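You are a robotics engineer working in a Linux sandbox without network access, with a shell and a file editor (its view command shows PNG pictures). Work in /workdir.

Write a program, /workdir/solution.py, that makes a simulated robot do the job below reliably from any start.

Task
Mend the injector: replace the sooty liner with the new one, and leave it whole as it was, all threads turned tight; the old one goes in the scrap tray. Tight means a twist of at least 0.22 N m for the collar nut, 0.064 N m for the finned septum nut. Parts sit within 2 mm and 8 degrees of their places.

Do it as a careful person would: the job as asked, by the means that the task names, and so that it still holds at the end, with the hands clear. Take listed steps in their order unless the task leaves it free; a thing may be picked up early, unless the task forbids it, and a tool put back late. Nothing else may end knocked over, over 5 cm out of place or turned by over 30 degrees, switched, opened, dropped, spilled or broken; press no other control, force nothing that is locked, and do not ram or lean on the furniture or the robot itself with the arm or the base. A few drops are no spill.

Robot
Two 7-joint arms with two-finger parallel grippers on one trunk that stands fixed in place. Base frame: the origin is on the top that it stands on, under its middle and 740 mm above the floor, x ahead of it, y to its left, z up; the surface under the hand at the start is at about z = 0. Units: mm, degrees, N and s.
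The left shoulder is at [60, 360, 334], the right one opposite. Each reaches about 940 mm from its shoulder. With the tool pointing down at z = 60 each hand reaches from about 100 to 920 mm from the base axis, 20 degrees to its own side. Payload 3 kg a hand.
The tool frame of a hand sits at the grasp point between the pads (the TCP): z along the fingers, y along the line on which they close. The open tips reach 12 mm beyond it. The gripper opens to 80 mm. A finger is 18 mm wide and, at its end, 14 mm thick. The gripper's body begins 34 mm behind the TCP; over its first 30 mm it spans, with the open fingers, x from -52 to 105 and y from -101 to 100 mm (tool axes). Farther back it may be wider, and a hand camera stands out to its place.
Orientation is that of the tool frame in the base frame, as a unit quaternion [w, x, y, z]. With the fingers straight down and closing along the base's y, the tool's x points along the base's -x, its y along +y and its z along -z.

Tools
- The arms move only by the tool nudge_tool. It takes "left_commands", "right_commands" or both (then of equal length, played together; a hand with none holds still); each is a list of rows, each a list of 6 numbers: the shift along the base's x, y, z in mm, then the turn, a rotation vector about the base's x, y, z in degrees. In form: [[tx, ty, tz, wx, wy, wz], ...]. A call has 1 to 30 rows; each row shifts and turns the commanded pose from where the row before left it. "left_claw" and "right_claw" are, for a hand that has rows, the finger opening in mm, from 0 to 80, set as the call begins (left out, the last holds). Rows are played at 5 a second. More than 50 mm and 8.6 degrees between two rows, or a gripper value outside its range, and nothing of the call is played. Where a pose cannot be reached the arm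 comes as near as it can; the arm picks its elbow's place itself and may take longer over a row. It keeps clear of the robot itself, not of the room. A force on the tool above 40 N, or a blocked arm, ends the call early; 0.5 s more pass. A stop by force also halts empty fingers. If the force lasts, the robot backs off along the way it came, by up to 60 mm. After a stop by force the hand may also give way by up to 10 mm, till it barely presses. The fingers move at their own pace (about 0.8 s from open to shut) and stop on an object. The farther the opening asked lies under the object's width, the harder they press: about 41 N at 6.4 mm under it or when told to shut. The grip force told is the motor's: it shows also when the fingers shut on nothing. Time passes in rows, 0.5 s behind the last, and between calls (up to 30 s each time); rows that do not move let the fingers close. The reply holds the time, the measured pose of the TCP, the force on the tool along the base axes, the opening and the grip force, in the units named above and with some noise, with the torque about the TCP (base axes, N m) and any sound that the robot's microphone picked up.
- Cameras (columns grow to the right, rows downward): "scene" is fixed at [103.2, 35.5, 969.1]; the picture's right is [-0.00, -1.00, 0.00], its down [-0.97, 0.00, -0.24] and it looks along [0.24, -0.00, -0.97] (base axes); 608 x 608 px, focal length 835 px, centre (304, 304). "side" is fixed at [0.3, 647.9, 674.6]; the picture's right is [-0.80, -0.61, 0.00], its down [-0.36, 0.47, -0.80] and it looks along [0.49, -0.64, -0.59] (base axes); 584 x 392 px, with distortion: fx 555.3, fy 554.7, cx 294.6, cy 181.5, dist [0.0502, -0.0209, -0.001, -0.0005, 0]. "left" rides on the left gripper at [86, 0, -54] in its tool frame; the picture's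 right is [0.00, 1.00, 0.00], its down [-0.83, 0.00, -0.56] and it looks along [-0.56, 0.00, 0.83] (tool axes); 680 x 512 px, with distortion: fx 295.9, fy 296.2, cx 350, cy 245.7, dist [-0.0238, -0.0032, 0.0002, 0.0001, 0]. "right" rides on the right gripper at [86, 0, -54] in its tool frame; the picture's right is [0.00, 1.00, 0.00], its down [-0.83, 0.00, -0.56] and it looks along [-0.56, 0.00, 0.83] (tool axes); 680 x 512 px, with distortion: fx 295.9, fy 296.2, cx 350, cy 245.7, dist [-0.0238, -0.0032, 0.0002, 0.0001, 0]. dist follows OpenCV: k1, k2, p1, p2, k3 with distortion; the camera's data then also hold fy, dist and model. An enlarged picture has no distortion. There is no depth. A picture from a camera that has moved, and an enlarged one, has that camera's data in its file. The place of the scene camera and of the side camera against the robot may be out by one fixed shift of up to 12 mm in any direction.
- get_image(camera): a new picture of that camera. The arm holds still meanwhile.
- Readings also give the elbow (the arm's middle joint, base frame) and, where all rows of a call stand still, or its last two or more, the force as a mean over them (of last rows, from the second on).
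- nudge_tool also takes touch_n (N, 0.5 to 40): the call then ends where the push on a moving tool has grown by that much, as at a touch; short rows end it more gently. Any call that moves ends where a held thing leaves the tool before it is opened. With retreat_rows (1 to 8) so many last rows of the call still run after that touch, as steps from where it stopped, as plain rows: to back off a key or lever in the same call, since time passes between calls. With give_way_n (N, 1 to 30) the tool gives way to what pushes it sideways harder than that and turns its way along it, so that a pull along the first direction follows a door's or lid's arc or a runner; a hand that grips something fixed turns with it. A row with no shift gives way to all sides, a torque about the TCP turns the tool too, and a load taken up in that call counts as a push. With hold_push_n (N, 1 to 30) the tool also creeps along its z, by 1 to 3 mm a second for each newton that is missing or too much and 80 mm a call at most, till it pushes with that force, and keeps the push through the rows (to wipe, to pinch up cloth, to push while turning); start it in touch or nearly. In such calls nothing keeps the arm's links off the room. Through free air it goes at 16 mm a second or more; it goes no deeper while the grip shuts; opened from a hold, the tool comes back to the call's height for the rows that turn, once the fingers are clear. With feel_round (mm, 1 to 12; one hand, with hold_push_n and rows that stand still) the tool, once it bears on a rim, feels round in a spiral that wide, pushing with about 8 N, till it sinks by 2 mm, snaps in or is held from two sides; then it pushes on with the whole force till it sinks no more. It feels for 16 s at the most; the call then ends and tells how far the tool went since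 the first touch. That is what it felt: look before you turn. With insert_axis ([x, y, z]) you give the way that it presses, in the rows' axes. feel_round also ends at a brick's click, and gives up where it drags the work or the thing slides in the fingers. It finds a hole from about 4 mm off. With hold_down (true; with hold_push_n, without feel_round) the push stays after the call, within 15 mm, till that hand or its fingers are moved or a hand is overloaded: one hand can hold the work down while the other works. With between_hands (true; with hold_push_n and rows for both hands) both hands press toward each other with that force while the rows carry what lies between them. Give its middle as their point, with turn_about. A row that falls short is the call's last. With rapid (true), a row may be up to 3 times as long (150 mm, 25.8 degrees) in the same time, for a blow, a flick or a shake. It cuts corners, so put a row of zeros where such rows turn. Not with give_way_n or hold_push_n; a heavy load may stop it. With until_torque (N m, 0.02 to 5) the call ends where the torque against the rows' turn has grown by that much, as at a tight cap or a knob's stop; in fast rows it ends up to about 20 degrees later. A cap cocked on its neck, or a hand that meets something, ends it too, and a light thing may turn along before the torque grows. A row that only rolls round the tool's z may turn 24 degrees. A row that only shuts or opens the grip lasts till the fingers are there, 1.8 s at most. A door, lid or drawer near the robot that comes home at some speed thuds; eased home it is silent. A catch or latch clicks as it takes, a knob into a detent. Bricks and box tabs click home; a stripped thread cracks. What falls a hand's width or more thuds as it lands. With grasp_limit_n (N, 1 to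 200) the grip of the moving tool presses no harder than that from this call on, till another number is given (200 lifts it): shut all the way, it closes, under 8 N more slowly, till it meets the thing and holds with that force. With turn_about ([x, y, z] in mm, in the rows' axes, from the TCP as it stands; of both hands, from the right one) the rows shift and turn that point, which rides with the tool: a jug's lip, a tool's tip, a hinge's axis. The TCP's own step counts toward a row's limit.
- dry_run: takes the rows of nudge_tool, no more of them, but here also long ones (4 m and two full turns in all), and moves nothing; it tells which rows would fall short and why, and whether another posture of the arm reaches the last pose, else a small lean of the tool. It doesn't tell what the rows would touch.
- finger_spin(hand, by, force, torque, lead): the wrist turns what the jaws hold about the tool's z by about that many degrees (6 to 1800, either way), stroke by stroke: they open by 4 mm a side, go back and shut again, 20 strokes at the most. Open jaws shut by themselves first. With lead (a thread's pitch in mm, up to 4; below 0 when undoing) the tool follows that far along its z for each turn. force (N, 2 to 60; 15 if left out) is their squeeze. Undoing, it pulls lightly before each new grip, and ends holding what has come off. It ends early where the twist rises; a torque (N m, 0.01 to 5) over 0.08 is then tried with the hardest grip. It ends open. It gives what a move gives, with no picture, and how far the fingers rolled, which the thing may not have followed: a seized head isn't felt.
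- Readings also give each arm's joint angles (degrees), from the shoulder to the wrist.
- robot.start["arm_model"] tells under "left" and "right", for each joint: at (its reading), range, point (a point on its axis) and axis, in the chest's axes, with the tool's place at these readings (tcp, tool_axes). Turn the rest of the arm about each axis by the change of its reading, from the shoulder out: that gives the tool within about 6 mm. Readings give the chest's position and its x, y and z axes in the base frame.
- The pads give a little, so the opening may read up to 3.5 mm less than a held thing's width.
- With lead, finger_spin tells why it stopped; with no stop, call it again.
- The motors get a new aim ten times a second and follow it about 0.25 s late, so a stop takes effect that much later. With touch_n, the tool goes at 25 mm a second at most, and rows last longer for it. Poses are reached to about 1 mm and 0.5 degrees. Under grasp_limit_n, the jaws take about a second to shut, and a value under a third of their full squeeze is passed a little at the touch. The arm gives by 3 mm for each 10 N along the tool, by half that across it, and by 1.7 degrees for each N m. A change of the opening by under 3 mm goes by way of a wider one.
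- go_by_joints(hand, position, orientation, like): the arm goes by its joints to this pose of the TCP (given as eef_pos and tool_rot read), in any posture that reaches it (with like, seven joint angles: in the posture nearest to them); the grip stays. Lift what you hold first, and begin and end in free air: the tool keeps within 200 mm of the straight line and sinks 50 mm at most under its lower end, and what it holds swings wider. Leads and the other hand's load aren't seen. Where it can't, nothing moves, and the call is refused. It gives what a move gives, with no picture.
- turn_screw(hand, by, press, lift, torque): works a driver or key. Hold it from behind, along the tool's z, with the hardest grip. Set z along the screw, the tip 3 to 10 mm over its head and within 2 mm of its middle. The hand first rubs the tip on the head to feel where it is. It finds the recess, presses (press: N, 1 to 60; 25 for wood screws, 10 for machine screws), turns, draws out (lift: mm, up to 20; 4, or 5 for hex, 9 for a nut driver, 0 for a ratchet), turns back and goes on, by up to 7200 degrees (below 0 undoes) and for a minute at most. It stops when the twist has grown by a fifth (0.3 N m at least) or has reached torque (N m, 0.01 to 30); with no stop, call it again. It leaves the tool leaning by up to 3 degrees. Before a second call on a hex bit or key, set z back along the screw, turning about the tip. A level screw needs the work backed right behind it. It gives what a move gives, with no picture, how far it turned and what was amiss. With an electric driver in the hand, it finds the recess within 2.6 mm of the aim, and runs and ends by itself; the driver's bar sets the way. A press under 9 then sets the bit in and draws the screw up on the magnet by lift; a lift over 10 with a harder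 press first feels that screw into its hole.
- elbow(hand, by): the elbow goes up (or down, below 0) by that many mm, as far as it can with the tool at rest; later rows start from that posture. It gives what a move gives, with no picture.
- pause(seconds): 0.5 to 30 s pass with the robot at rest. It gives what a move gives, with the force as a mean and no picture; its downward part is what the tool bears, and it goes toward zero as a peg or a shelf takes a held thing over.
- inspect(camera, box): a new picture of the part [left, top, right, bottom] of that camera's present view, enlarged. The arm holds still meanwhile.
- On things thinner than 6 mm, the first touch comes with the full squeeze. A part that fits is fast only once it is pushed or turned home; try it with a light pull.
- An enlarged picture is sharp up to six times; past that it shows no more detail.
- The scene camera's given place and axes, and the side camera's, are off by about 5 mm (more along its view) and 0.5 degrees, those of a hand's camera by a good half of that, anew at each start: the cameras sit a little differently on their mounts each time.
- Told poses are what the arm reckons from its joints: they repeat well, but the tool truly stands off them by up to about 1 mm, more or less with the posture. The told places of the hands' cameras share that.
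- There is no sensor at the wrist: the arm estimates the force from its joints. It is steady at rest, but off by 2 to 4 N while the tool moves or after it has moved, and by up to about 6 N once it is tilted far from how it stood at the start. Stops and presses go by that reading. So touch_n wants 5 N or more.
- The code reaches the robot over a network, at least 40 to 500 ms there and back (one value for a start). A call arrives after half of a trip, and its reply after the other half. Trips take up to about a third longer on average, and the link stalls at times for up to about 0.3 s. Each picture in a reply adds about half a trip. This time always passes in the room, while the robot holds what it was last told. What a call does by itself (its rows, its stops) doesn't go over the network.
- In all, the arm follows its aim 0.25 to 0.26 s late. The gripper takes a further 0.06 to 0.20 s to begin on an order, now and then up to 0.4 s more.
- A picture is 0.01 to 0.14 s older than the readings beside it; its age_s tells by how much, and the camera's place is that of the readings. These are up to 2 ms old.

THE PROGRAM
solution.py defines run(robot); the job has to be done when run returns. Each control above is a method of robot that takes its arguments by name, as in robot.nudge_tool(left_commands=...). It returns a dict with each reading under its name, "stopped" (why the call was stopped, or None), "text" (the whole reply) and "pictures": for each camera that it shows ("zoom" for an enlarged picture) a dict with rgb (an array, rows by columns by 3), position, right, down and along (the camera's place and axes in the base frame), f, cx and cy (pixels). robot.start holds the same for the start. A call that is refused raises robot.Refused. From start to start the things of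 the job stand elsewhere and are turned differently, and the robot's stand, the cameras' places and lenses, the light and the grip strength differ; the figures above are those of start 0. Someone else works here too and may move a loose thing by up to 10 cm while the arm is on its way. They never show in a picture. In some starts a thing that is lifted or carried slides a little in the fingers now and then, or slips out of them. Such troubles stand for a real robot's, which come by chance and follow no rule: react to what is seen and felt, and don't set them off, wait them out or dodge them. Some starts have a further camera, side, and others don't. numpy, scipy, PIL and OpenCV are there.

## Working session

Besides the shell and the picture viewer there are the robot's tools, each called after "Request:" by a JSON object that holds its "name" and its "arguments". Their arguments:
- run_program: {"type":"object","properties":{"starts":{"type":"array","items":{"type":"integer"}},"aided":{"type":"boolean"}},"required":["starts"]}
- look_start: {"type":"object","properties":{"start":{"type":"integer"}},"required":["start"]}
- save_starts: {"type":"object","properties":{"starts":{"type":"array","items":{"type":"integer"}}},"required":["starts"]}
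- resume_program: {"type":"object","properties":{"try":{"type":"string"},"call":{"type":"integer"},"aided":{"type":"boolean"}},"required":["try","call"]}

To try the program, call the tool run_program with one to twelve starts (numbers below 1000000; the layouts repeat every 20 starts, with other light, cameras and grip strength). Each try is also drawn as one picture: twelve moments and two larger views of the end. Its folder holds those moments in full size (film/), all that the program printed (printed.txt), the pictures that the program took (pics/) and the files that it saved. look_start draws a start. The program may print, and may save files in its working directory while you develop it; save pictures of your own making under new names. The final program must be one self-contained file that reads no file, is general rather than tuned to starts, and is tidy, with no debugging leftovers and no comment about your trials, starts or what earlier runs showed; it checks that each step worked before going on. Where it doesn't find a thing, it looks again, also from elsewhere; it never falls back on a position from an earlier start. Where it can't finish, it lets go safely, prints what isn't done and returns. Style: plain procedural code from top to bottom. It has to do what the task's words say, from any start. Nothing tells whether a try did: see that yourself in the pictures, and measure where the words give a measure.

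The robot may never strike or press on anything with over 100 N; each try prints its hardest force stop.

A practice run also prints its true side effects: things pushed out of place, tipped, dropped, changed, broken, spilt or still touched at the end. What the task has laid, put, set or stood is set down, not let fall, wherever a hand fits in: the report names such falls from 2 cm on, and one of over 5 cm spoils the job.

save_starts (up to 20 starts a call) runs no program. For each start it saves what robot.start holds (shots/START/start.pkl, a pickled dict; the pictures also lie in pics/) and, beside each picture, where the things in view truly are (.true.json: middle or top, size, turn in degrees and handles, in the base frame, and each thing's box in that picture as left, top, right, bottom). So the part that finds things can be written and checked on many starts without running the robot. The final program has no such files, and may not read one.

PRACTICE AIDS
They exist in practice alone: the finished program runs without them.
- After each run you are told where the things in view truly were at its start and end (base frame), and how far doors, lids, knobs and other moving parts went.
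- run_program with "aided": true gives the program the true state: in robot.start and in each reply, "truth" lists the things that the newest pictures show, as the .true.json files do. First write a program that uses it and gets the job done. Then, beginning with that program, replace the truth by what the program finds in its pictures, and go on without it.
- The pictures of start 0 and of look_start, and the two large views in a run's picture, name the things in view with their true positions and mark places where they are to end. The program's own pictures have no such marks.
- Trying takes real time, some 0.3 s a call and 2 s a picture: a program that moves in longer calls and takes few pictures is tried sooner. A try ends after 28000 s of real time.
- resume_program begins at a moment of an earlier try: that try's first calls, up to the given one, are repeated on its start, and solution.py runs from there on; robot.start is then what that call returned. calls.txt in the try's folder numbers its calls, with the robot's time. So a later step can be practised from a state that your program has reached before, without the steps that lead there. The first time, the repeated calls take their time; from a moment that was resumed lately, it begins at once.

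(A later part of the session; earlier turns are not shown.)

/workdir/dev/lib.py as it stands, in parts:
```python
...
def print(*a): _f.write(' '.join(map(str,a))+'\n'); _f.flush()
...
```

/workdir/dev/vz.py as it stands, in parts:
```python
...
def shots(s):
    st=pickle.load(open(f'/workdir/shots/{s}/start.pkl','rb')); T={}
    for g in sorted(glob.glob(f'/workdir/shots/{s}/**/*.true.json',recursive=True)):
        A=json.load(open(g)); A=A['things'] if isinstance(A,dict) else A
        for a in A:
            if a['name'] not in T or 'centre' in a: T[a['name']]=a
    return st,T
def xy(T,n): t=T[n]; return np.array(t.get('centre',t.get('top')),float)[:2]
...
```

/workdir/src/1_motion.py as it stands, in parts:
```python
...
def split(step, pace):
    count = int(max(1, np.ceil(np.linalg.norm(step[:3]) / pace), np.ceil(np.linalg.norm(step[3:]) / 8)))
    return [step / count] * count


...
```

```bash
cd /workdir; cat dev/b.sh dev/r.py dev/lg.sh dev/pic.py; ls dev; cat dev/trace.py 2>/dev/null
```

```text
#!/bin/sh
# b.sh [extra files]: traced build;  b.sh final: the plain program
cd /workdir
if [ "$1" = final ]; then cat src/*.py > solution.py; else cat src/*.py "$@" dev/trace.py > solution.py; fi
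python3 -m py_compile solution.py && python3 -m pyflakes solution.py 2>/dev/null | head
#!/usr/bin/env python3
# r.py RUN CALL STEP [extra.py]: build a traced program that resumes RUN after CALL with its saved state.
# STEP = python list expression of functions to run, or a step name to go on from
import sys,pickle,base64,os,zlib,glob
run,n,step=sys.argv[1],int(sys.argv[2]),sys.argv[3]
f=f'/workdir/runs/{run}/states.pkl'
b=pickle.load(open(f,'rb'))[n] if os.path.exists(f) else pickle.dumps({'hand':'right'})
src=''.join(open(f).read() for f in sorted(glob.glob('/workdir/src/*.py')))+''.join('\n'+open(f).read() for f in sys.argv[4:])
src+=f'''
import pickle,base64,zlib
_N0={n}
def begin(robot):
    state.clear(); state.update(pickle.loads(zlib.decompress(base64.b64decode({base64.b64encode(zlib.compress(b))!r}))))
    for k in ('bare','white'):
        if k in state: state[k]=np.unpackbits(state[k])[:181*181].reshape(181,181).astype(bool)
    state.update(robot=robot,reading=robot.start)
    if 'right_eef_pos' not in robot.start: state['reading']=robot.pause(seconds=0.5)
_job=job
def job():
    step={step!r}
    if step.startswith('['): return [(str(i),f) for i,f in enumerate(eval(step))]
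    J=_job(); return J[[f for _,f in J].index(globals()[step]):]
'''+open('/workdir/dev/trace.py').read()
open('/workdir/solution.py','w').write(src); compile(src,'s','exec'); print('resume',run,n)
#!/bin/sh
# lg.sh run from_pattern [to_pattern]: compact log
sed -n "/$2/,/${3:-ZZZZ}/p" /workdir/runs/$1/log.txt | sed -e 's/ j=\[[^]]*\]//' -e 's/STOP:row \([0-9]*\) (right hand): the force on the tool changed.*/TOUCH row \1/' -e "s/'grasp_limit_n'/g/; s/'touch_n'/t/; s/'claw'/c/; s/, /,/g; s/ r \[/ [/" | cut -c1-${W:-190}
import sys; sys.path.insert(0,'/workdir/dev')
from vz import *
# pic.py cols width run:idx,idx ...
ims=[]
for a in sys.argv[3:]:
    d,ix=a.split(':'); L=logs('/workdir/runs/'+d)
    for i in ix.split(','):
        m=L[int(i)]['pic']['rgb'].copy(); m=cv2.resize(m,(680,512)); cv2.putText(m,d+':'+i,(5,20),0,.7,(255,255,0),2); ims.append(m)
grid(ims,int(sys.argv[1]),int(sys.argv[2]))
b.sh
e1.py
e2.py
e3.py
e4.py
e5.py
e6.py
e7.py
e8.py
lg.sh
lib.py
mk.sh
pic.py
r.py
s1.py
s2.py
sheet.py
t1.py
t2.py
t3.py
t4.py
t5.py
trace.py
vz.py
x1.py
x2.py
x3.py


# ================= development trace (not part of the program)
import pickle as _pk, time as _tm, traceback as _tb
_f=open('log.txt','w'); _P=[]; _S={}; _N=[globals().get('_N0',0)]; _D=[0]
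def _w(*a): _f.write(' '*_D[0]+' '.join(map(str,a))+'\n'); _f.flush()
def _s(x):
    if isinstance(x,dict): return 'view' if 'tint' in x else '{..}'
    if isinstance(x,np.ndarray): return str(np.round(x,2).tolist()) if x.size<7 else 'arr'
    if isinstance(x,(tuple,list)): return '('+','.join(_s(y) for y in x[:4])+')'
    if isinstance(x,(float,np.floating)): return '%.2f'%x
    if isinstance(x,Rotation): return 'R'
    return str(x)
_call=call
def call(control,**kw):
    _S[_N[0]]=_pk.dumps({k:(np.packbits(v) if k in('bare','white') else v) for k,v in state.items() if k not in('robot','reading')})
    r=_call(control,**kw); _N[0]+=1; h=state['hand']
    if control=='inspect':
        p=r['pictures']['zoom']; q={k:v for k,v in p.items() if k!='rgb'}; q['png']=cv2.imencode('.png',p['rgb'][:,:,::-1])[1]
        _P.append(dict(n=_N[0],camera=kw['camera'],pic=q,reading={k:v for k,v in state['reading'].items() if k.startswith(h)},truth=r.get('truth'),hand=h,mats=dict(state['mats']),err=dict(state['mount errors'])))
        _w('#%d pic%d %s %s'%(_N[0],len(_P)-1,kw['camera'],kw['box']))
    elif control=='dry_run': _w('#%d dry'%_N[0],r['text'][:150])
    else:
        ex=[l for l in r['text'].split('\n') if not l.startswith(('t:','left_','right_','chest','head pan')) and 'joints allow' not in l and 'stops so far' not in l and l!=r['stopped']]
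        rows=np.array(kw.get(h+'_commands',[[0]*6]))
        o={k.replace(h+'_',''):(round(v,1) if isinstance(v,float) else v) for k,v in kw.items() if 'commands' not in k}
        _w('#%d t=%s %s %s%s -> p=%s y=%.1f j=%s F=%s Tz=%s o=%s g=%s %s %s'%(_N[0],r.get('t'),h[0],np.round(rows.sum(0)[[0,1,2,5]],1).tolist(),o or '',reading('eef_pos'),heading(),np.round(reading('joint angles')).astype(int).tolist(),reading('wrist_force'),reading('ft_torque')[2],reading('opening'),reading('gripper_force'),('STOP:'+r['stopped'][11:90]) if r['stopped'] else '',ex or ''))
    return r
def _wrap(name):
    fn=globals()[name]
    def g(*a,**k):
        big=name not in _SMALL
        if big: _w('>',name,*[_s(x) for x in a]); _D[0]+=1
        try: r=fn(*a,**k)
        except Exception as e:
            if big: _D[0]-=1
            _w('!',name,repr(e)); raise
        if big: _D[0]-=1
        if r is not None or not big: _w('<',name,*([] if big else [_s(x) for x in a]),'=',_s(r))
        if name=='calibrate': _w('CAL',_s(state['mount errors'][state['hand']]))
        if name=='liner_in_hand': _w('LINER',_s(state.get('liner')))
        return r
    globals()[name]=g
_SMALL='find_plate find_opening find_band find_patch guard_shows hanging_tip find_rod'.split()
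for _n in _SMALL+'get_ready calibrate survey take_guard_off take_head_off scrap_old_liner fit_new_liner fit_head tighten_collar tighten_septum_nut fit_guard take park fetch enter feel_nut stroke lay_in_tray in_tray liner_in_hand fetch_new_liner put_liner_in put_head_on put_guard_on let_go choose_spot seat_keys spun_tight'.split()+globals().get('_MORE',[]):
    if _n in globals(): _wrap(_n)
_run=run
def run(robot):
    try: _run(robot)
    except Exception: _w(_tb.format_exc()); print(_tb.format_exc()[-600:])
    finally: _pk.dump(_P,open('log.pkl','wb')); _pk.dump(_S,open('states.pkl','wb'))
```

```bash
cd /workdir && ls runs | tail -40; ls runs/017_start12; cat runs/017_start12/printed.txt; dev/lg.sh 017_start12 tighten_collar | head -90
```

```text
011_start11
011_start16
011_start3
011_start5
011_start8
012_start102
012_start104
012_start106
012_start107
012_start109
012_start110
012_start112
012_start113
012_start114
012_start116
012_start117
012_start119
013_start0
013_start1
013_start5
013_start8
014_start0
014_start1
014_start5
014_start8
015_start8
016_start8
017_start11
017_start113
017_start119
017_start12
017_start13
017_start16
017_start2
017_start3
017_start4
017_start6
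017_start7
017_start9
018_start16
calls.txt
film
film.png
log.pkl
log.txt
pics
printed.txt
solution.py
states.pkl
Stopped: the arm was stopped: stopped in row 4 (right hand): the force on the tool passed its limit at 40 N (the readings are from after the stop); the commanded pose is now the measured one. Not done: tighten the collar nut, tighten the septum nut, fit the guard.
> tighten_collar
 #177 t=222.2 [-0.3,-0.0,-20.5,1.8]{t: 6} -> p=[338.0,-43.7,104.8] y=48.7 F=[-1.0,-1.1,0.7] Tz=0.16 o=48.2 g=0.0  
 #178 t=222.9 [0.5,-0.3,-4.6,-0.1]{t: 6} -> p=[338.1,-43.5,100.5] y=48.7 F=[-1.0,-0.4,0.3] Tz=0.14 o=48.2 g=0.0  
 > stroke 48.60 160 -70 12 33
  #179 t=224.9 [0.0,0.0,0.0,159.9] -> p=[338.4,-43.7,100.4] y=-150.7 F=[-0.4,-1.5,0.5] Tz=0.1 o=48.2 g=0.1  
  #180 t=226.7 [0.0,0.0,0.0,0.0]{g: 12,c: 0} -> p=[339.2,-45.0,100.2] y=-151.6 F=[0.3,-4.0,1.6] Tz=0.06 o=33.7 g=11.4  
  #181 t=229.9 [0.0,0.0,-1.0,-230.0] -> p=[339.2,-44.3,99.2] y=-21.6 F=[4.8,-2.2,0.6] Tz=0.02 o=32.8 g=11.2  
  #182 t=231.3 [0.0,0.0,0.0,0.0]{c: 42} -> p=[339.1,-44.3,99.1] y=-21.7 F=[-0.2,-1.3,0.2] Tz=0.04 o=41.8 g=0.1  
  #183 t=232.1 [0.0,0.0,1.0,0.0] -> p=[338.4,-43.9,100.1] y=-21.2 F=[-0.1,-1.2,0.4] Tz=0.03 o=41.8 g=0.0  
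 > stroke 48.60 160 -70 12 33
  #184 t=234.7 [0.0,0.0,0.0,229.8] -> p=[338.3,-44.1,100.2] y=-151.0 F=[1.6,-0.3,-0.1] Tz=0.22 o=41.8 g=0.1  
  #185 t=236.1 [0.0,0.0,0.0,0.0]{g: 12,c: 0} -> p=[338.8,-44.9,100.3] y=-151.8 F=[2.7,-3.8,0.1] Tz=0.16 o=33.6 g=10.3  
  #186 t=238.8 [0.0,0.0,-1.0,-230.0] -> p=[339.7,-44.5,99.5] y=-21.8 F=[3.5,0.0,0.2] Tz=0.1 o=33.5 g=10.3  
  #187 t=240.6 [0.0,0.0,0.0,0.0]{c: 42} -> p=[339.7,-44.5,99.4] y=-21.9 F=[-1.0,-0.2,0.0] Tz=0.09 o=42.5 g=0.0  
  #188 t=241.4 [0.0,0.0,1.0,0.0] -> p=[338.4,-44.1,100.5] y=-21.4 F=[-0.8,-0.8,0.3] Tz=0.13 o=42.5 g=0.1  
 #189 t=242.2 [0.0,0.0,-1.0,0.0] -> p=[338.3,-44.1,99.3] y=-21.6 F=[-1.3,-0.3,0.4] Tz=0.1 o=42.5 g=0.1  
 > stroke 48.60 160 -70 12 33
  #190 t=244.9 [0.0,0.0,0.0,230.2] -> p=[338.7,-44.1,99.2] y=-151.2 F=[-0.3,-0.2,1.3] Tz=0.01 o=42.5 g=0.1  
  #191 t=246.3 [0.0,0.0,0.0,0.0]{g: 12,c: 0} -> p=[339.3,-44.9,99.6] y=-151.6 F=[1.0,-3.7,1.5] Tz=0.01 o=33.7 g=11.3  
  #192 t=249.4 [0.0,0.0,0.0,-230.0] -> p=[338.2,-43.8,99.4] y=-21.3 F=[0.9,-0.3,2.4] Tz=-0.07 o=32.8 g=10.8  
  #193 t=250.6 [0.0,0.0,0.0,0.0]{c: 42} -> p=[338.2,-43.9,99.3] y=-21.3 F=[0.3,-0.8,1.8] Tz=-0.06 o=41.8 g=0.1  
 > stroke 48.60 160 -70 12 33
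  #194 t=253.1 [0.0,0.0,0.0,229.9] -> p=[338.9,-43.7,99.3] y=-151.2 F=[-0.2,-0.4,1.3] Tz=-0.05 o=41.8 g=0.1  
  #195 t=254.3 [0.0,0.0,0.0,0.0]{g: 12,c: 0} -> p=[339.3,-44.7,99.3] y=-151.4 F=[1.4,-4.0,1.3] Tz=0.02 o=33.6 g=11.4  
  #196 t=256.9 [0.0,0.0,0.0,-230.0] -> p=[339.5,-44.4,99.0] y=-21.8 F=[5.3,-1.0,-0.4] Tz=0.06 o=33.5 g=11.2  
  #197 t=258.3 [0.0,0.0,0.0,0.0]{c: 42} -> p=[339.5,-44.4,99.0] y=-21.9 F=[0.3,-0.4,-0.7] Tz=0.07 o=42.5 g=0.1  
 > stroke 48.60 160 -70 12 33
  #198 t=261.0 [0.0,0.0,0.0,230.5] -> p=[338.4,-43.7,99.4] y=-150.7 F=[0.5,-0.4,-0.3] Tz=0.0 o=42.5 g=0.0  
  #199 t=262.6 [0.0,0.0,0.0,0.0]{g: 12,c: 0} -> p=[339.2,-44.6,99.5] y=-151.1 F=[1.4,-3.9,0.7] Tz=0.01 o=33.7 g=10.4  
  #200 t=265.7 [0.0,0.0,0.0,-230.0] -> p=[338.2,-43.8,99.6] y=-21.2 F=[0.1,0.6,0.3] Tz=0.01 o=33.4 g=11.4  
  #201 t=266.7 [0.0,0.0,0.0,0.0]{c: 42} -> p=[338.1,-43.9,99.5] y=-21.2 F=[-0.5,0.0,0.3] Tz=0.03 o=42.4 g=0.1  
 > stroke 48.60 160 -70 12 33
  #202 t=269.2 [0.0,0.0,0.0,229.8] -> p=[338.6,-43.9,99.5] y=-151.0 F=[-0.6,0.1,-0.1] Tz=0.11 o=42.4 g=0.1  
  #203 t=270.8 [0.0,0.0,0.0,0.0]{g: 12,c: 0} -> p=[338.8,-44.8,99.2] y=-151.3 F=[1.2,-2.5,0.4] Tz=0.16 o=32.9 g=10.8  
  #204 t=272.1 [0.0,0.0,0.0,-230.0] -> p=[338.4,-44.4,100.0] y=160.0 F=[-0.1,-0.1,0.3] Tz=0.12 o=33.5 g=12.7 STOP:row 4 (right hand): the force on the tool passed its limit at 40 N (the read
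 ! stroke RuntimeError('the arm was stopped: stopped in row 4 (right hand): the force on the tool passed its limit at 40 N (the readings are from after the stop); the commanded pose is now t
! tighten_collar RuntimeError('the arm was stopped: stopped in row 4 (right hand): the force on the tool passed its limit at 40 N (the readings are from after the stop); the commanded pose i
> let_go
 #205 t=273.0 [0.0,0.0,-83.0,0.0]{t: 6} -> p=[338.4,-44.4,100.0] y=160.0 F=[-0.3,-0.4,1.2] Tz=0.11 o=33.5 g=13.1 TOUCH row 2
 #206 t=274.0 [0.0,0.0,0.0,0.0]{c: 48.5} -> p=[338.3,-44.4,99.9] y=160.0 F=[0.0,0.4,0.5] Tz=0.07 o=48.5 g=0.2  
#207 t=276.0 [0.0,0.0,160.1,0.0] -> p=[337.7,-44.2,261.0] y=160.0 F=[0.3,-0.4,0.6] Tz=0.01 o=48.5 g=0.1  
```

```bash
cd /workdir && cat dev/x2.py; cat dev/t4.py; cat dev/vz.py; cat dev/x3.py
```

```text
def spin(**k):
    r=call('finger_spin',hand='right',**k); print(k,[l for l in r['text'].split('\n') if l.startswith(('fingers','stopped','heard'))]); return r
def yaws(tag):
    r=call('inspect',camera='scene',box=[0,0,608,608]) if 0 else state['robot'].get_image(camera='right')
    T={t['name']:t for t in r['truth']}
    print(tag,[(n[:6],T[n].get('yaw')) for n in('injector base','injector head','collar nut','finned septum nut') if n in T])
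def st(a,f):
    grip(f); g=reading('gripper_force'); roll(a); h=[l for l in state['reading']['text'].split('\n') if 'heard' in l]; release(44); roll(-a); yaws('%d %.1fN %s'%(a,g,h))
def x2():
    roll(wrap(82-heading())); yaws('start')
    for f in (16,20,24,24,28): st(-30,f)
    rise(126)
    for f in (5,7,9,12): st(30,f)
    st(60,14)
    spin(by=200,force=8,torque=0.08,lead=1.0); release(44); roll(wrap(82-heading())); yaws('spin')
    for f in (7,9,12,16,20,26,34): st(-30,f)
import sys,time; sys.path.insert(0,'/workdir/dev')
from vz import *
exec(''.join(open(f).read() for f in sorted(glob.glob('/workdir/src/*.py'))))
def in_reach(p): return True
ims=[]
def C(p): return tuple(map(int,((p-MAP_PLACES[0,0])/5)))
for s in range(20):
    st,T=shots(s); v=make_view(st['pictures']['scene']); v['tint']-=mat_tint(v)
    state.update({'hand':'right','parked':{},'plates':{n:find_plate(v,n,MAP_MIDDLE,450) for n in PLATES},"bare": np.zeros(MAP_PLACES.shape[:2], bool), "white": np.zeros(MAP_PLACES.shape[:2], bool)})
    note_bench(v); state['first seen']=[p for p,_ in state['plates'].values()]
    im=np.dstack([skyline()*.9]*3).astype(np.uint8).copy(); im[~state['bare']&~furniture()]=(0,0,160)
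    out=[]
    for n in PARTS:
        sp=list(parking_spots(PARTS[n][1]-PARTS[n][2])); out.append((len(sp),)+(sp[0] if sp else ()))
        for p,y in sp: c=C(p); im[c[1],c[0]]=(0,255,0) if n=='guard' else (255,255,0)
        if not sp: continue
        state['parked'][n]=sp[0]; cv2.circle(im,C(sp[0][0]),PARTS[n][0]//10,(255,0,0),-1)
    ps=laying_moves(*state['plates']['tray']); room=min(headroom(p,skyline()) for p in ps)
    for q in ps[-1][0]+ps[-1][1].apply(HAND_BODY): c=C(q[:2]); im[c[1],c[0]]=(255,0,255)
    print(s,[(o[0],o[1].tolist(),round(o[2])) if o[0] else None for o in out],'lay room',round(room)); ims.append(cv2.resize(im[::-1,::-1].transpose(1,0,2),None,fx=2,fy=2,interpolation=cv2.INTER_NEAREST))
grid(ims,5,362)
import pickle,json,glob,numpy as np,cv2
def shots(s):
    st=pickle.load(open(f'/workdir/shots/{s}/start.pkl','rb')); T={}
    for g in sorted(glob.glob(f'/workdir/shots/{s}/**/*.true.json',recursive=True)):
        A=json.load(open(g)); A=A['things'] if isinstance(A,dict) else A
        for a in A:
            if a['name'] not in T or 'centre' in a: T[a['name']]=a
    return st,T
def xy(T,n): t=T[n]; return np.array(t.get('centre',t.get('top')),float)[:2]
def logs(d):
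    L=pickle.load(open(d+'/log.pkl','rb'))
    for e in L: e['pic']['rgb']=cv2.imdecode(e['pic']['png'],1)[:,:,::-1].copy()
    return L
def grid(ims,cols,w=None,out='/workdir/pics/a.png'):
    w=w or ims[0].shape[1]; h=int(w*ims[0].shape[0]/ims[0].shape[1]); o=[]
    for m in ims:
        m=np.clip(m,0,255).astype(np.uint8)
        if m.ndim==2: m=np.dstack([m]*3)
        o.append(cv2.resize(m,(w,h),interpolation=cv2.INTER_AREA))
    while len(o)%cols: o.append(o[0]*0)
    cv2.imwrite(out,np.vstack([np.hstack(o[i:i+cols]) for i in range(0,len(o),cols)])[:,:,::-1])
def load_src(g):
    exec(''.join(open(f).read() for f in sorted(glob.glob('/workdir/src/*.py'))),g)
def view_of(g,e):
    """rebuild the view that look() gave for a log entry"""
    st=g['state']; st['hand']=e['hand']; st['reading']=e['reading']
    v=g['make_view'](e['pic']); cam=e['camera']
    v['tint']-=e['mats'][cam] if cam in e['mats'] else g['mat_tint'](v)
    if cam in e['err']:
        sh,tu=e['err'][cam]; A=g['attitude']()
        v['position']+=A.apply(sh); v['axes']=g['Rotation'].from_rotvec(A.apply(tu),degrees=True).apply(v['axes'])
    return v
def probe(tag):
    state['hand']='right'; out=[]
    for yaw,tilt in ((82,0),(105,0),(125,0),(82,-12),(105,-12),(125,-12),(105,-24)):
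        r=call("dry_run", right_commands=[s.tolist() for s in steps_through([(np.array([148,222,h]),pointing(yaw,tilt)) for h in (140,84)])])['text']
        out.append('ok' if 'fall short' not in r else r.split('fall short: ')[1][:8]+r.split('short by ')[1][:4])
    print(tag,np.round(state['reading']['left_joint angles']).tolist()[:4],out)
def x3():
    move(np.array([200.,110]),156,pointing(100))
    probe('rest')
    for p,z in (((520,430),420),((520,560),420),((400,700),420),((560,300),480)):
        state['hand']='left'; p=np.array(p,float); move(p,z,pointing(bearing(p))); probe((p,z))
    state['hand']='left'; p=np.array([540.,500]); move(p,420,pointing(bearing(p)))
    for j1 in (-70,-35,35,70):
        state['hand']='left'; j=list(reading('joint angles')); s=j[0]+j[2]; j[0]=j1; j[2]=s-j1
        try: call('go_by_joints',hand='left',position=reading('eef_pos'),orientation=reading('tool_rot'),like=j)
        except Exception as e: print(e)
        probe(j1)
```

```bash
cd /workdir && cat runs/018_start16/printed.txt; dev/lg.sh 017_start16 fetch_new_liner | head -30; grep -n "left\|^ *#[0-9]* t=[0-9.]* l " runs/017_start16/log.txt | head; dev/lg.sh 017_start13 tighten_collar | tail -22
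```

```text
rest [-7.0, -36.0, -11.0, 139.0] ['row 1, 213.0', 'row 1, 213.0', 'row 1, 213.0', 'ok', 'ok', 'ok', 'ok']
(array([520., 430.]), 420) [-0.0, -17.0, -8.0, 124.0] ['row 1, 29.0 ', 'row 1, 29.0 ', 'row 1, 29.0 ', 'ok', 'ok', 'ok', 'ok']
(array([520., 560.]), 420) [-7.0, -11.0, -15.0, 118.0] ['row 1, 219.0', 'row 1, 219.0', 'row 1, 221.0', 'ok', 'ok', 'ok', 'ok']
(array([400., 700.]), 420) [-18.0, -16.0, -25.0, 121.0] ['row 1, 229.0', 'row 1, 229.0', 'row 1, 229.0', 'ok', 'ok', 'ok', 'ok']
(array([560., 300.]), 480) [6.0, -10.0, 1.0, 108.0] ['ok', 'ok', 'row 2 (r54.0', 'ok', 'ok', 'ok', 'ok']
-70 [-64.0, -15.0, 43.0, 118.0] ['row 1, 217.0', 'row 1, 218.0', 'row 1, 218.0', 'ok', 'ok', 'ok', 'ok']
-35 [-35.0, -12.0, 17.0, 118.0] ['row 1, 234.0', 'row 1, 234.0', 'row 1, 234.0', 'ok', 'ok', 'ok', 'ok']
35 [30.0, -15.0, -42.0, 118.0] ['ok', 'ok', 'ok', 'ok', 'ok', 'ok', 'ok']
70 [62.0, -32.0, -64.0, 116.0] ['ok', 'ok', 'ok', 'ok', 'ok', 'ok', 'ok']
The injector is mended.
 > fetch_new_liner
  #116 t=189.6 [0.0,0.0,14.2,0.0]{c: 26} -> p=[125.0,-70.8,156.0] y=92.3 F=[0.3,-1.0,-2.1] Tz=-0.08 o=26.2 g=0.1  
  #117 t=191.6 [39.9,202.2,0.0,-10.0]{c: 26} -> p=[165.8,131.5,155.9] y=82.0 F=[0.1,-1.4,1.9] Tz=0.09 o=26.2 g=0.1  
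  #118 dry right hand would fall short: row 1,2 (row 1: the arm would meet the other arm; short by 24.0 mm and 0.0 degrees; no clear posture reaches the last po
  #119 dry right hand would fall short: row 1,2 (row 1: the arm would meet the other arm; short by 23.0 mm and 6.0 degrees; no clear posture reaches the last po
  #120 dry right hand would fall short: row 1,2 (row 1: the arm would meet the other arm; short by 23.0 mm and 11.0 degrees; no clear posture reaches the last p
  #121 dry right hand would fall short: row 1,2 (row 1: the arm would meet the other arm; short by 24.0 mm and 6.0 degrees; no clear posture reaches the last po
  #122 dry right hand would fall short: row 1,2 (row 1: the arm would meet the other arm; short by 23.0 mm and 18.0 degrees; no clear posture reaches the last p
  #123 dry right hand would fall short: row 1,2 (row 1: the arm would meet the other arm; short by 24.0 mm and 12.0 degrees; no clear posture reaches the last p
  #124 t=195.6 [-26.5,90.5,-24.4,-49.7] -> p=[145.2,200.3,137.4] y=44.5 F=[0.4,-0.8,0.5] Tz=-0.03 o=26.2 g=0.1  ['right hand out of reach,approached as far as the arm can: row 6 (row 6: the 
  #125 t=196.6 [-5.9,21.7,-5.9,-12.3] -> p=[145.2,200.1,137.3] y=44.6 F=[0.0,-1.2,0.7] Tz=-0.03 o=26.2 g=0.0  ['right hand out of reach,approached as far as the arm can: row 1 (row 1: the ar
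 ! fetch_new_liner RuntimeError("the hand can't reach the place it needs")
! fit_new_liner RuntimeError("the hand can't reach the place it needs")
> let_go
 #126 t=197.9 [0.0,0.0,0.0,0.0]{c: 41.2} -> p=[145.2,200.1,137.3] y=44.6 F=[-0.2,-1.4,0.4] Tz=-0.04 o=41.0 g=0.1  
#127 t=199.0 [0.0,0.0,122.7,0.0] -> p=[145.0,200.2,138.8] y=44.6 F=[-0.8,-1.0,0.2] Tz=-0.03 o=41.0 g=0.0  ['right hand out of reach,approached as far as the arm can: row 1 (row 1: the arm wo
7: #2 t=2.6 l [0.0, 0.0, 31.6, 0.0] -> p=[454.8, 281.4, 419.8] y=0.0 j=[7, -28, 3, 134, 2, 74, 10] F=[0.6, 0.7, 0.0] Tz=0.08 o=79.9 g=0.1  
8: #3 t=5.3 l [-54.8, 208.6, 0.2, 20.9] -> p=[400.5, 489.9, 419.6] y=20.9 j=[-7, -36, -11, 139, -7, 77, 6] F=[0.1, 0.8, 0.3] Tz=-0.05 o=79.9 g=0.2  
  #194 t=252.5 [0.0,0.0,0.0,-230.0] -> p=[205.2,-19.6,99.6] y=-3.0 F=[2.1,-1.4,0.7] Tz=0.21 o=33.2 g=10.4  
  #195 t=253.5 [0.0,0.0,0.0,0.0]{c: 42} -> p=[204.2,-19.8,99.6] y=-3.0 F=[-0.2,1.1,0.4] Tz=0.1 o=42.2 g=0.1  
 > stroke 67.02 160 -70 12 33
  #196 t=256.1 [0.0,0.0,0.0,230.0] -> p=[204.4,-19.7,100.1] y=-132.1 F=[0.1,0.6,0.7] Tz=0.04 o=42.2 g=0.0  
  #197 t=257.7 [0.0,0.0,0.0,0.0]{g: 12,c: 0} -> p=[205.2,-20.4,99.9] y=-133.1 F=[3.6,-2.6,1.4] Tz=0.02 o=33.8 g=9.9  
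  #198 t=261.5 [0.0,0.0,0.0,-230.0] -> p=[204.6,-19.6,99.5] y=-2.9 F=[1.6,2.9,0.4] Tz=0.05 o=32.8 g=10.8  
  #199 t=263.2 [0.0,0.0,0.0,0.0]{c: 42} -> p=[204.8,-19.6,100.4] y=-2.9 F=[1.2,-0.2,-0.4] Tz=0.05 o=41.8 g=0.1  
 > stroke 67.02 160 -70 12 33
  #200 t=265.8 [0.0,0.0,0.0,229.9] -> p=[204.2,-19.4,99.7] y=-132.6 F=[0.5,-1.3,2.1] Tz=0.08 o=41.8 g=0.0  
  #201 t=267.4 [0.0,0.0,0.0,0.0]{g: 12,c: 0} -> p=[205.3,-20.4,99.5] y=-133.0 F=[5.2,-2.5,0.9] Tz=0.13 o=33.5 g=10.4  
  #202 t=270.4 [0.0,0.0,0.0,-230.0] -> p=[204.5,-19.7,100.0] y=-2.9 F=[1.2,1.2,0.4] Tz=0.17 o=33.5 g=11.0  
  #203 t=271.4 [0.0,0.0,0.0,0.0]{c: 42} -> p=[204.5,-19.7,100.0] y=-2.9 F=[1.4,2.0,0.9] Tz=0.2 o=42.5 g=0.0  
 > stroke 67.02 160 -70 12 33
  #204 t=274.0 [0.0,0.0,0.0,229.9] -> p=[204.4,-20.0,100.4] y=-132.4 F=[1.1,0.4,1.1] Tz=0.03 o=42.5 g=0.1  
  #205 t=275.6 [0.0,0.0,0.0,0.0]{g: 12,c: 0} -> p=[205.0,-20.4,100.1] y=-133.2 F=[4.5,-3.9,0.7] Tz=0.2 o=33.0 g=10.2  
  #206 t=277.4 [0.0,0.0,0.0,-230.0] -> p=[204.6,-19.3,100.6] y=112.8 F=[-0.5,0.5,0.9] Tz=0.06 o=33.5 g=12.4 STOP:row 7 (right hand): the force on the tool passed its limit at 40 N (the readi
 ! stroke RuntimeError('the arm was stopped: stopped in row 7 (right hand): the force on the tool passed its limit at 40 N (the readings are from after the stop); the commanded pose is now t
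! tighten_collar RuntimeError('the arm was stopped: stopped in row 7 (right hand): the force on the tool passed its limit at 40 N (the readings are from after the stop); the commanded pose i
> let_go
 #207 t=278.4 [0.0,0.0,-83.6,0.0]{t: 6} -> p=[204.6,-19.3,100.6] y=112.8 F=[0.2,0.2,1.3] Tz=0.02 o=33.5 g=12.7 TOUCH row 2
 #208 t=279.5 [0.0,0.0,0.0,0.0]{c: 48.5} -> p=[204.6,-19.3,100.5] y=112.8 F=[1.4,0.4,0.2] Tz=0.06 o=48.5 g=0.0  
#209 t=281.5 [0.0,0.0,159.5,0.0] -> p=[204.5,-19.4,260.2] y=112.8 F=[-0.1,0.4,1.4] Tz=0.0 o=48.5 g=0.1  
```

```bash
cd /workdir && python3 - <<'E'
import sys; sys.path.insert(0,'dev')
from vz import *
for s in range(20):
    st,T=shots(s)
    if s==0: print(list(T))
    f=lambda n:[k for k in T if n in k]
    out=[]
    for n in ('injector base','liner stand','scrap tray'):
        k=[k for k in T if n in k or n.split()[-1] in k]
        if k: t=T[k[0]]; out.append((np.round(xy(T,k[0])).tolist(),t.get('yaw')))
    print(s,out,round(np.linalg.norm(np.array(out[-1][0])-[60,-360])), round(np.linalg.norm(np.array(out[1][0])-[60,360])),list(st['pictures']))
E
```

```text
['injector base', 'liner', 'injector head', 'collar nut', 'finned septum nut', 'heat guard', 'scrap tray', 'injector leaflet', 'purple glove carton', 'green wipes box', 'new liner stand']
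0 [([385.0, 111.0], -110.0), ([340.0, 290.0], -90.0), ([327.0, -129.0], -74.0)] 353 289 ['scene', 'right', 'left', 'side']
1 [([240.0, 44.0], -70.0), ([324.0, 220.0], -88.0), ([322.0, -175.0], -122.0)] 321 299 ['scene', 'right', 'left', 'side']
2 [([276.0, 74.0], -116.0), ([286.0, 259.0], -77.0), ([266.0, -115.0], -101.0)] 320 248 ['scene', 'right', 'left', 'side']
3 [([334.0, 61.0], -94.0), ([239.0, -138.0], -121.0)] 285 529 ['scene', 'right', 'left', 'side']
4 [([350.0, -13.0], -65.0), ([280.0, 182.0], -89.0), ([269.0, -203.0], -96.0)] 261 283 ['scene', 'right', 'left', 'side']
5 [([332.0, -74.0], -49.0), ([331.0, 116.0], -74.0), ([348.0, -262.0], -103.0)] 304 365 ['scene', 'right', 'left', 'side']
6 [([248.0, 70.0], -128.0), ([190.0, 240.0], -90.0), ([203.0, -150.0], -86.0)] 254 177 ['scene', 'right', 'left', 'side']
7 [([327.0, 115.0], -118.0), ([296.0, 278.0], -88.0), ([287.0, -90.0], -80.0)] 353 250 ['scene', 'right', 'left', 'side']
8 [([284.0, 65.0], -150.0), ([346.0, 259.0], -63.0), ([345.0, -124.0], -109.0)] 370 303 ['scene', 'right', 'left', 'side']
9 [([320.0, 96.0], -111.0), ([327.0, 275.0], -93.0), ([342.0, -89.0], -88.0)] 391 280 ['scene', 'right', 'left', 'side']
10 [([309.0, 67.0], -60.0), ([290.0, 240.0], -90.0), ([305.0, -121.0], -97.0)] 342 259 ['scene', 'right', 'left', 'side']
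11 [([198.0, -42.0], -123.0), ([234.0, -248.0], -79.0)] 207 632 ['scene', 'right', 'left', 'side']
12 [([341.0, -44.0], -97.0), ([293.0, 109.0], -89.0), ([305.0, -269.0], -81.0)] 261 342 ['scene', 'right', 'left', 'side']
13 [([206.0, -20.0], -105.0), ([248.0, -274.0], -104.0)] 207 661 ['scene', 'right', 'left', 'side']
14 [([244.0, 79.0], -144.0), ([290.0, 240.0], -90.0), ([304.0, -191.0], -81.0)] 297 259 ['scene', 'right', 'left', 'side']
15 [([323.0, -70.0], -99.0), ([280.0, 122.0], -79.0), ([291.0, -289.0], -73.0)] 242 324 ['scene', 'right', 'left', 'side']
16 [([181.0, 70.0], -95.0), ([127.0, -110.0], -88.0)] 259 475 ['scene', 'right', 'left', 'side']
17 [([330.0, 76.0], -133.0), ([291.0, 271.0], -79.0), ([297.0, -117.0], -100.0)] 339 248 ['scene', 'right', 'left', 'side']
18 [([208.0, 62.0], -47.0), ([356.0, -148.0], -71.0)] 364 588 ['scene', 'right', 'left', 'side']
19 [([380.0, 42.0], -94.0), ([305.0, -124.0], -109.0)] 340 542 ['scene', 'right', 'left', 'side']
```

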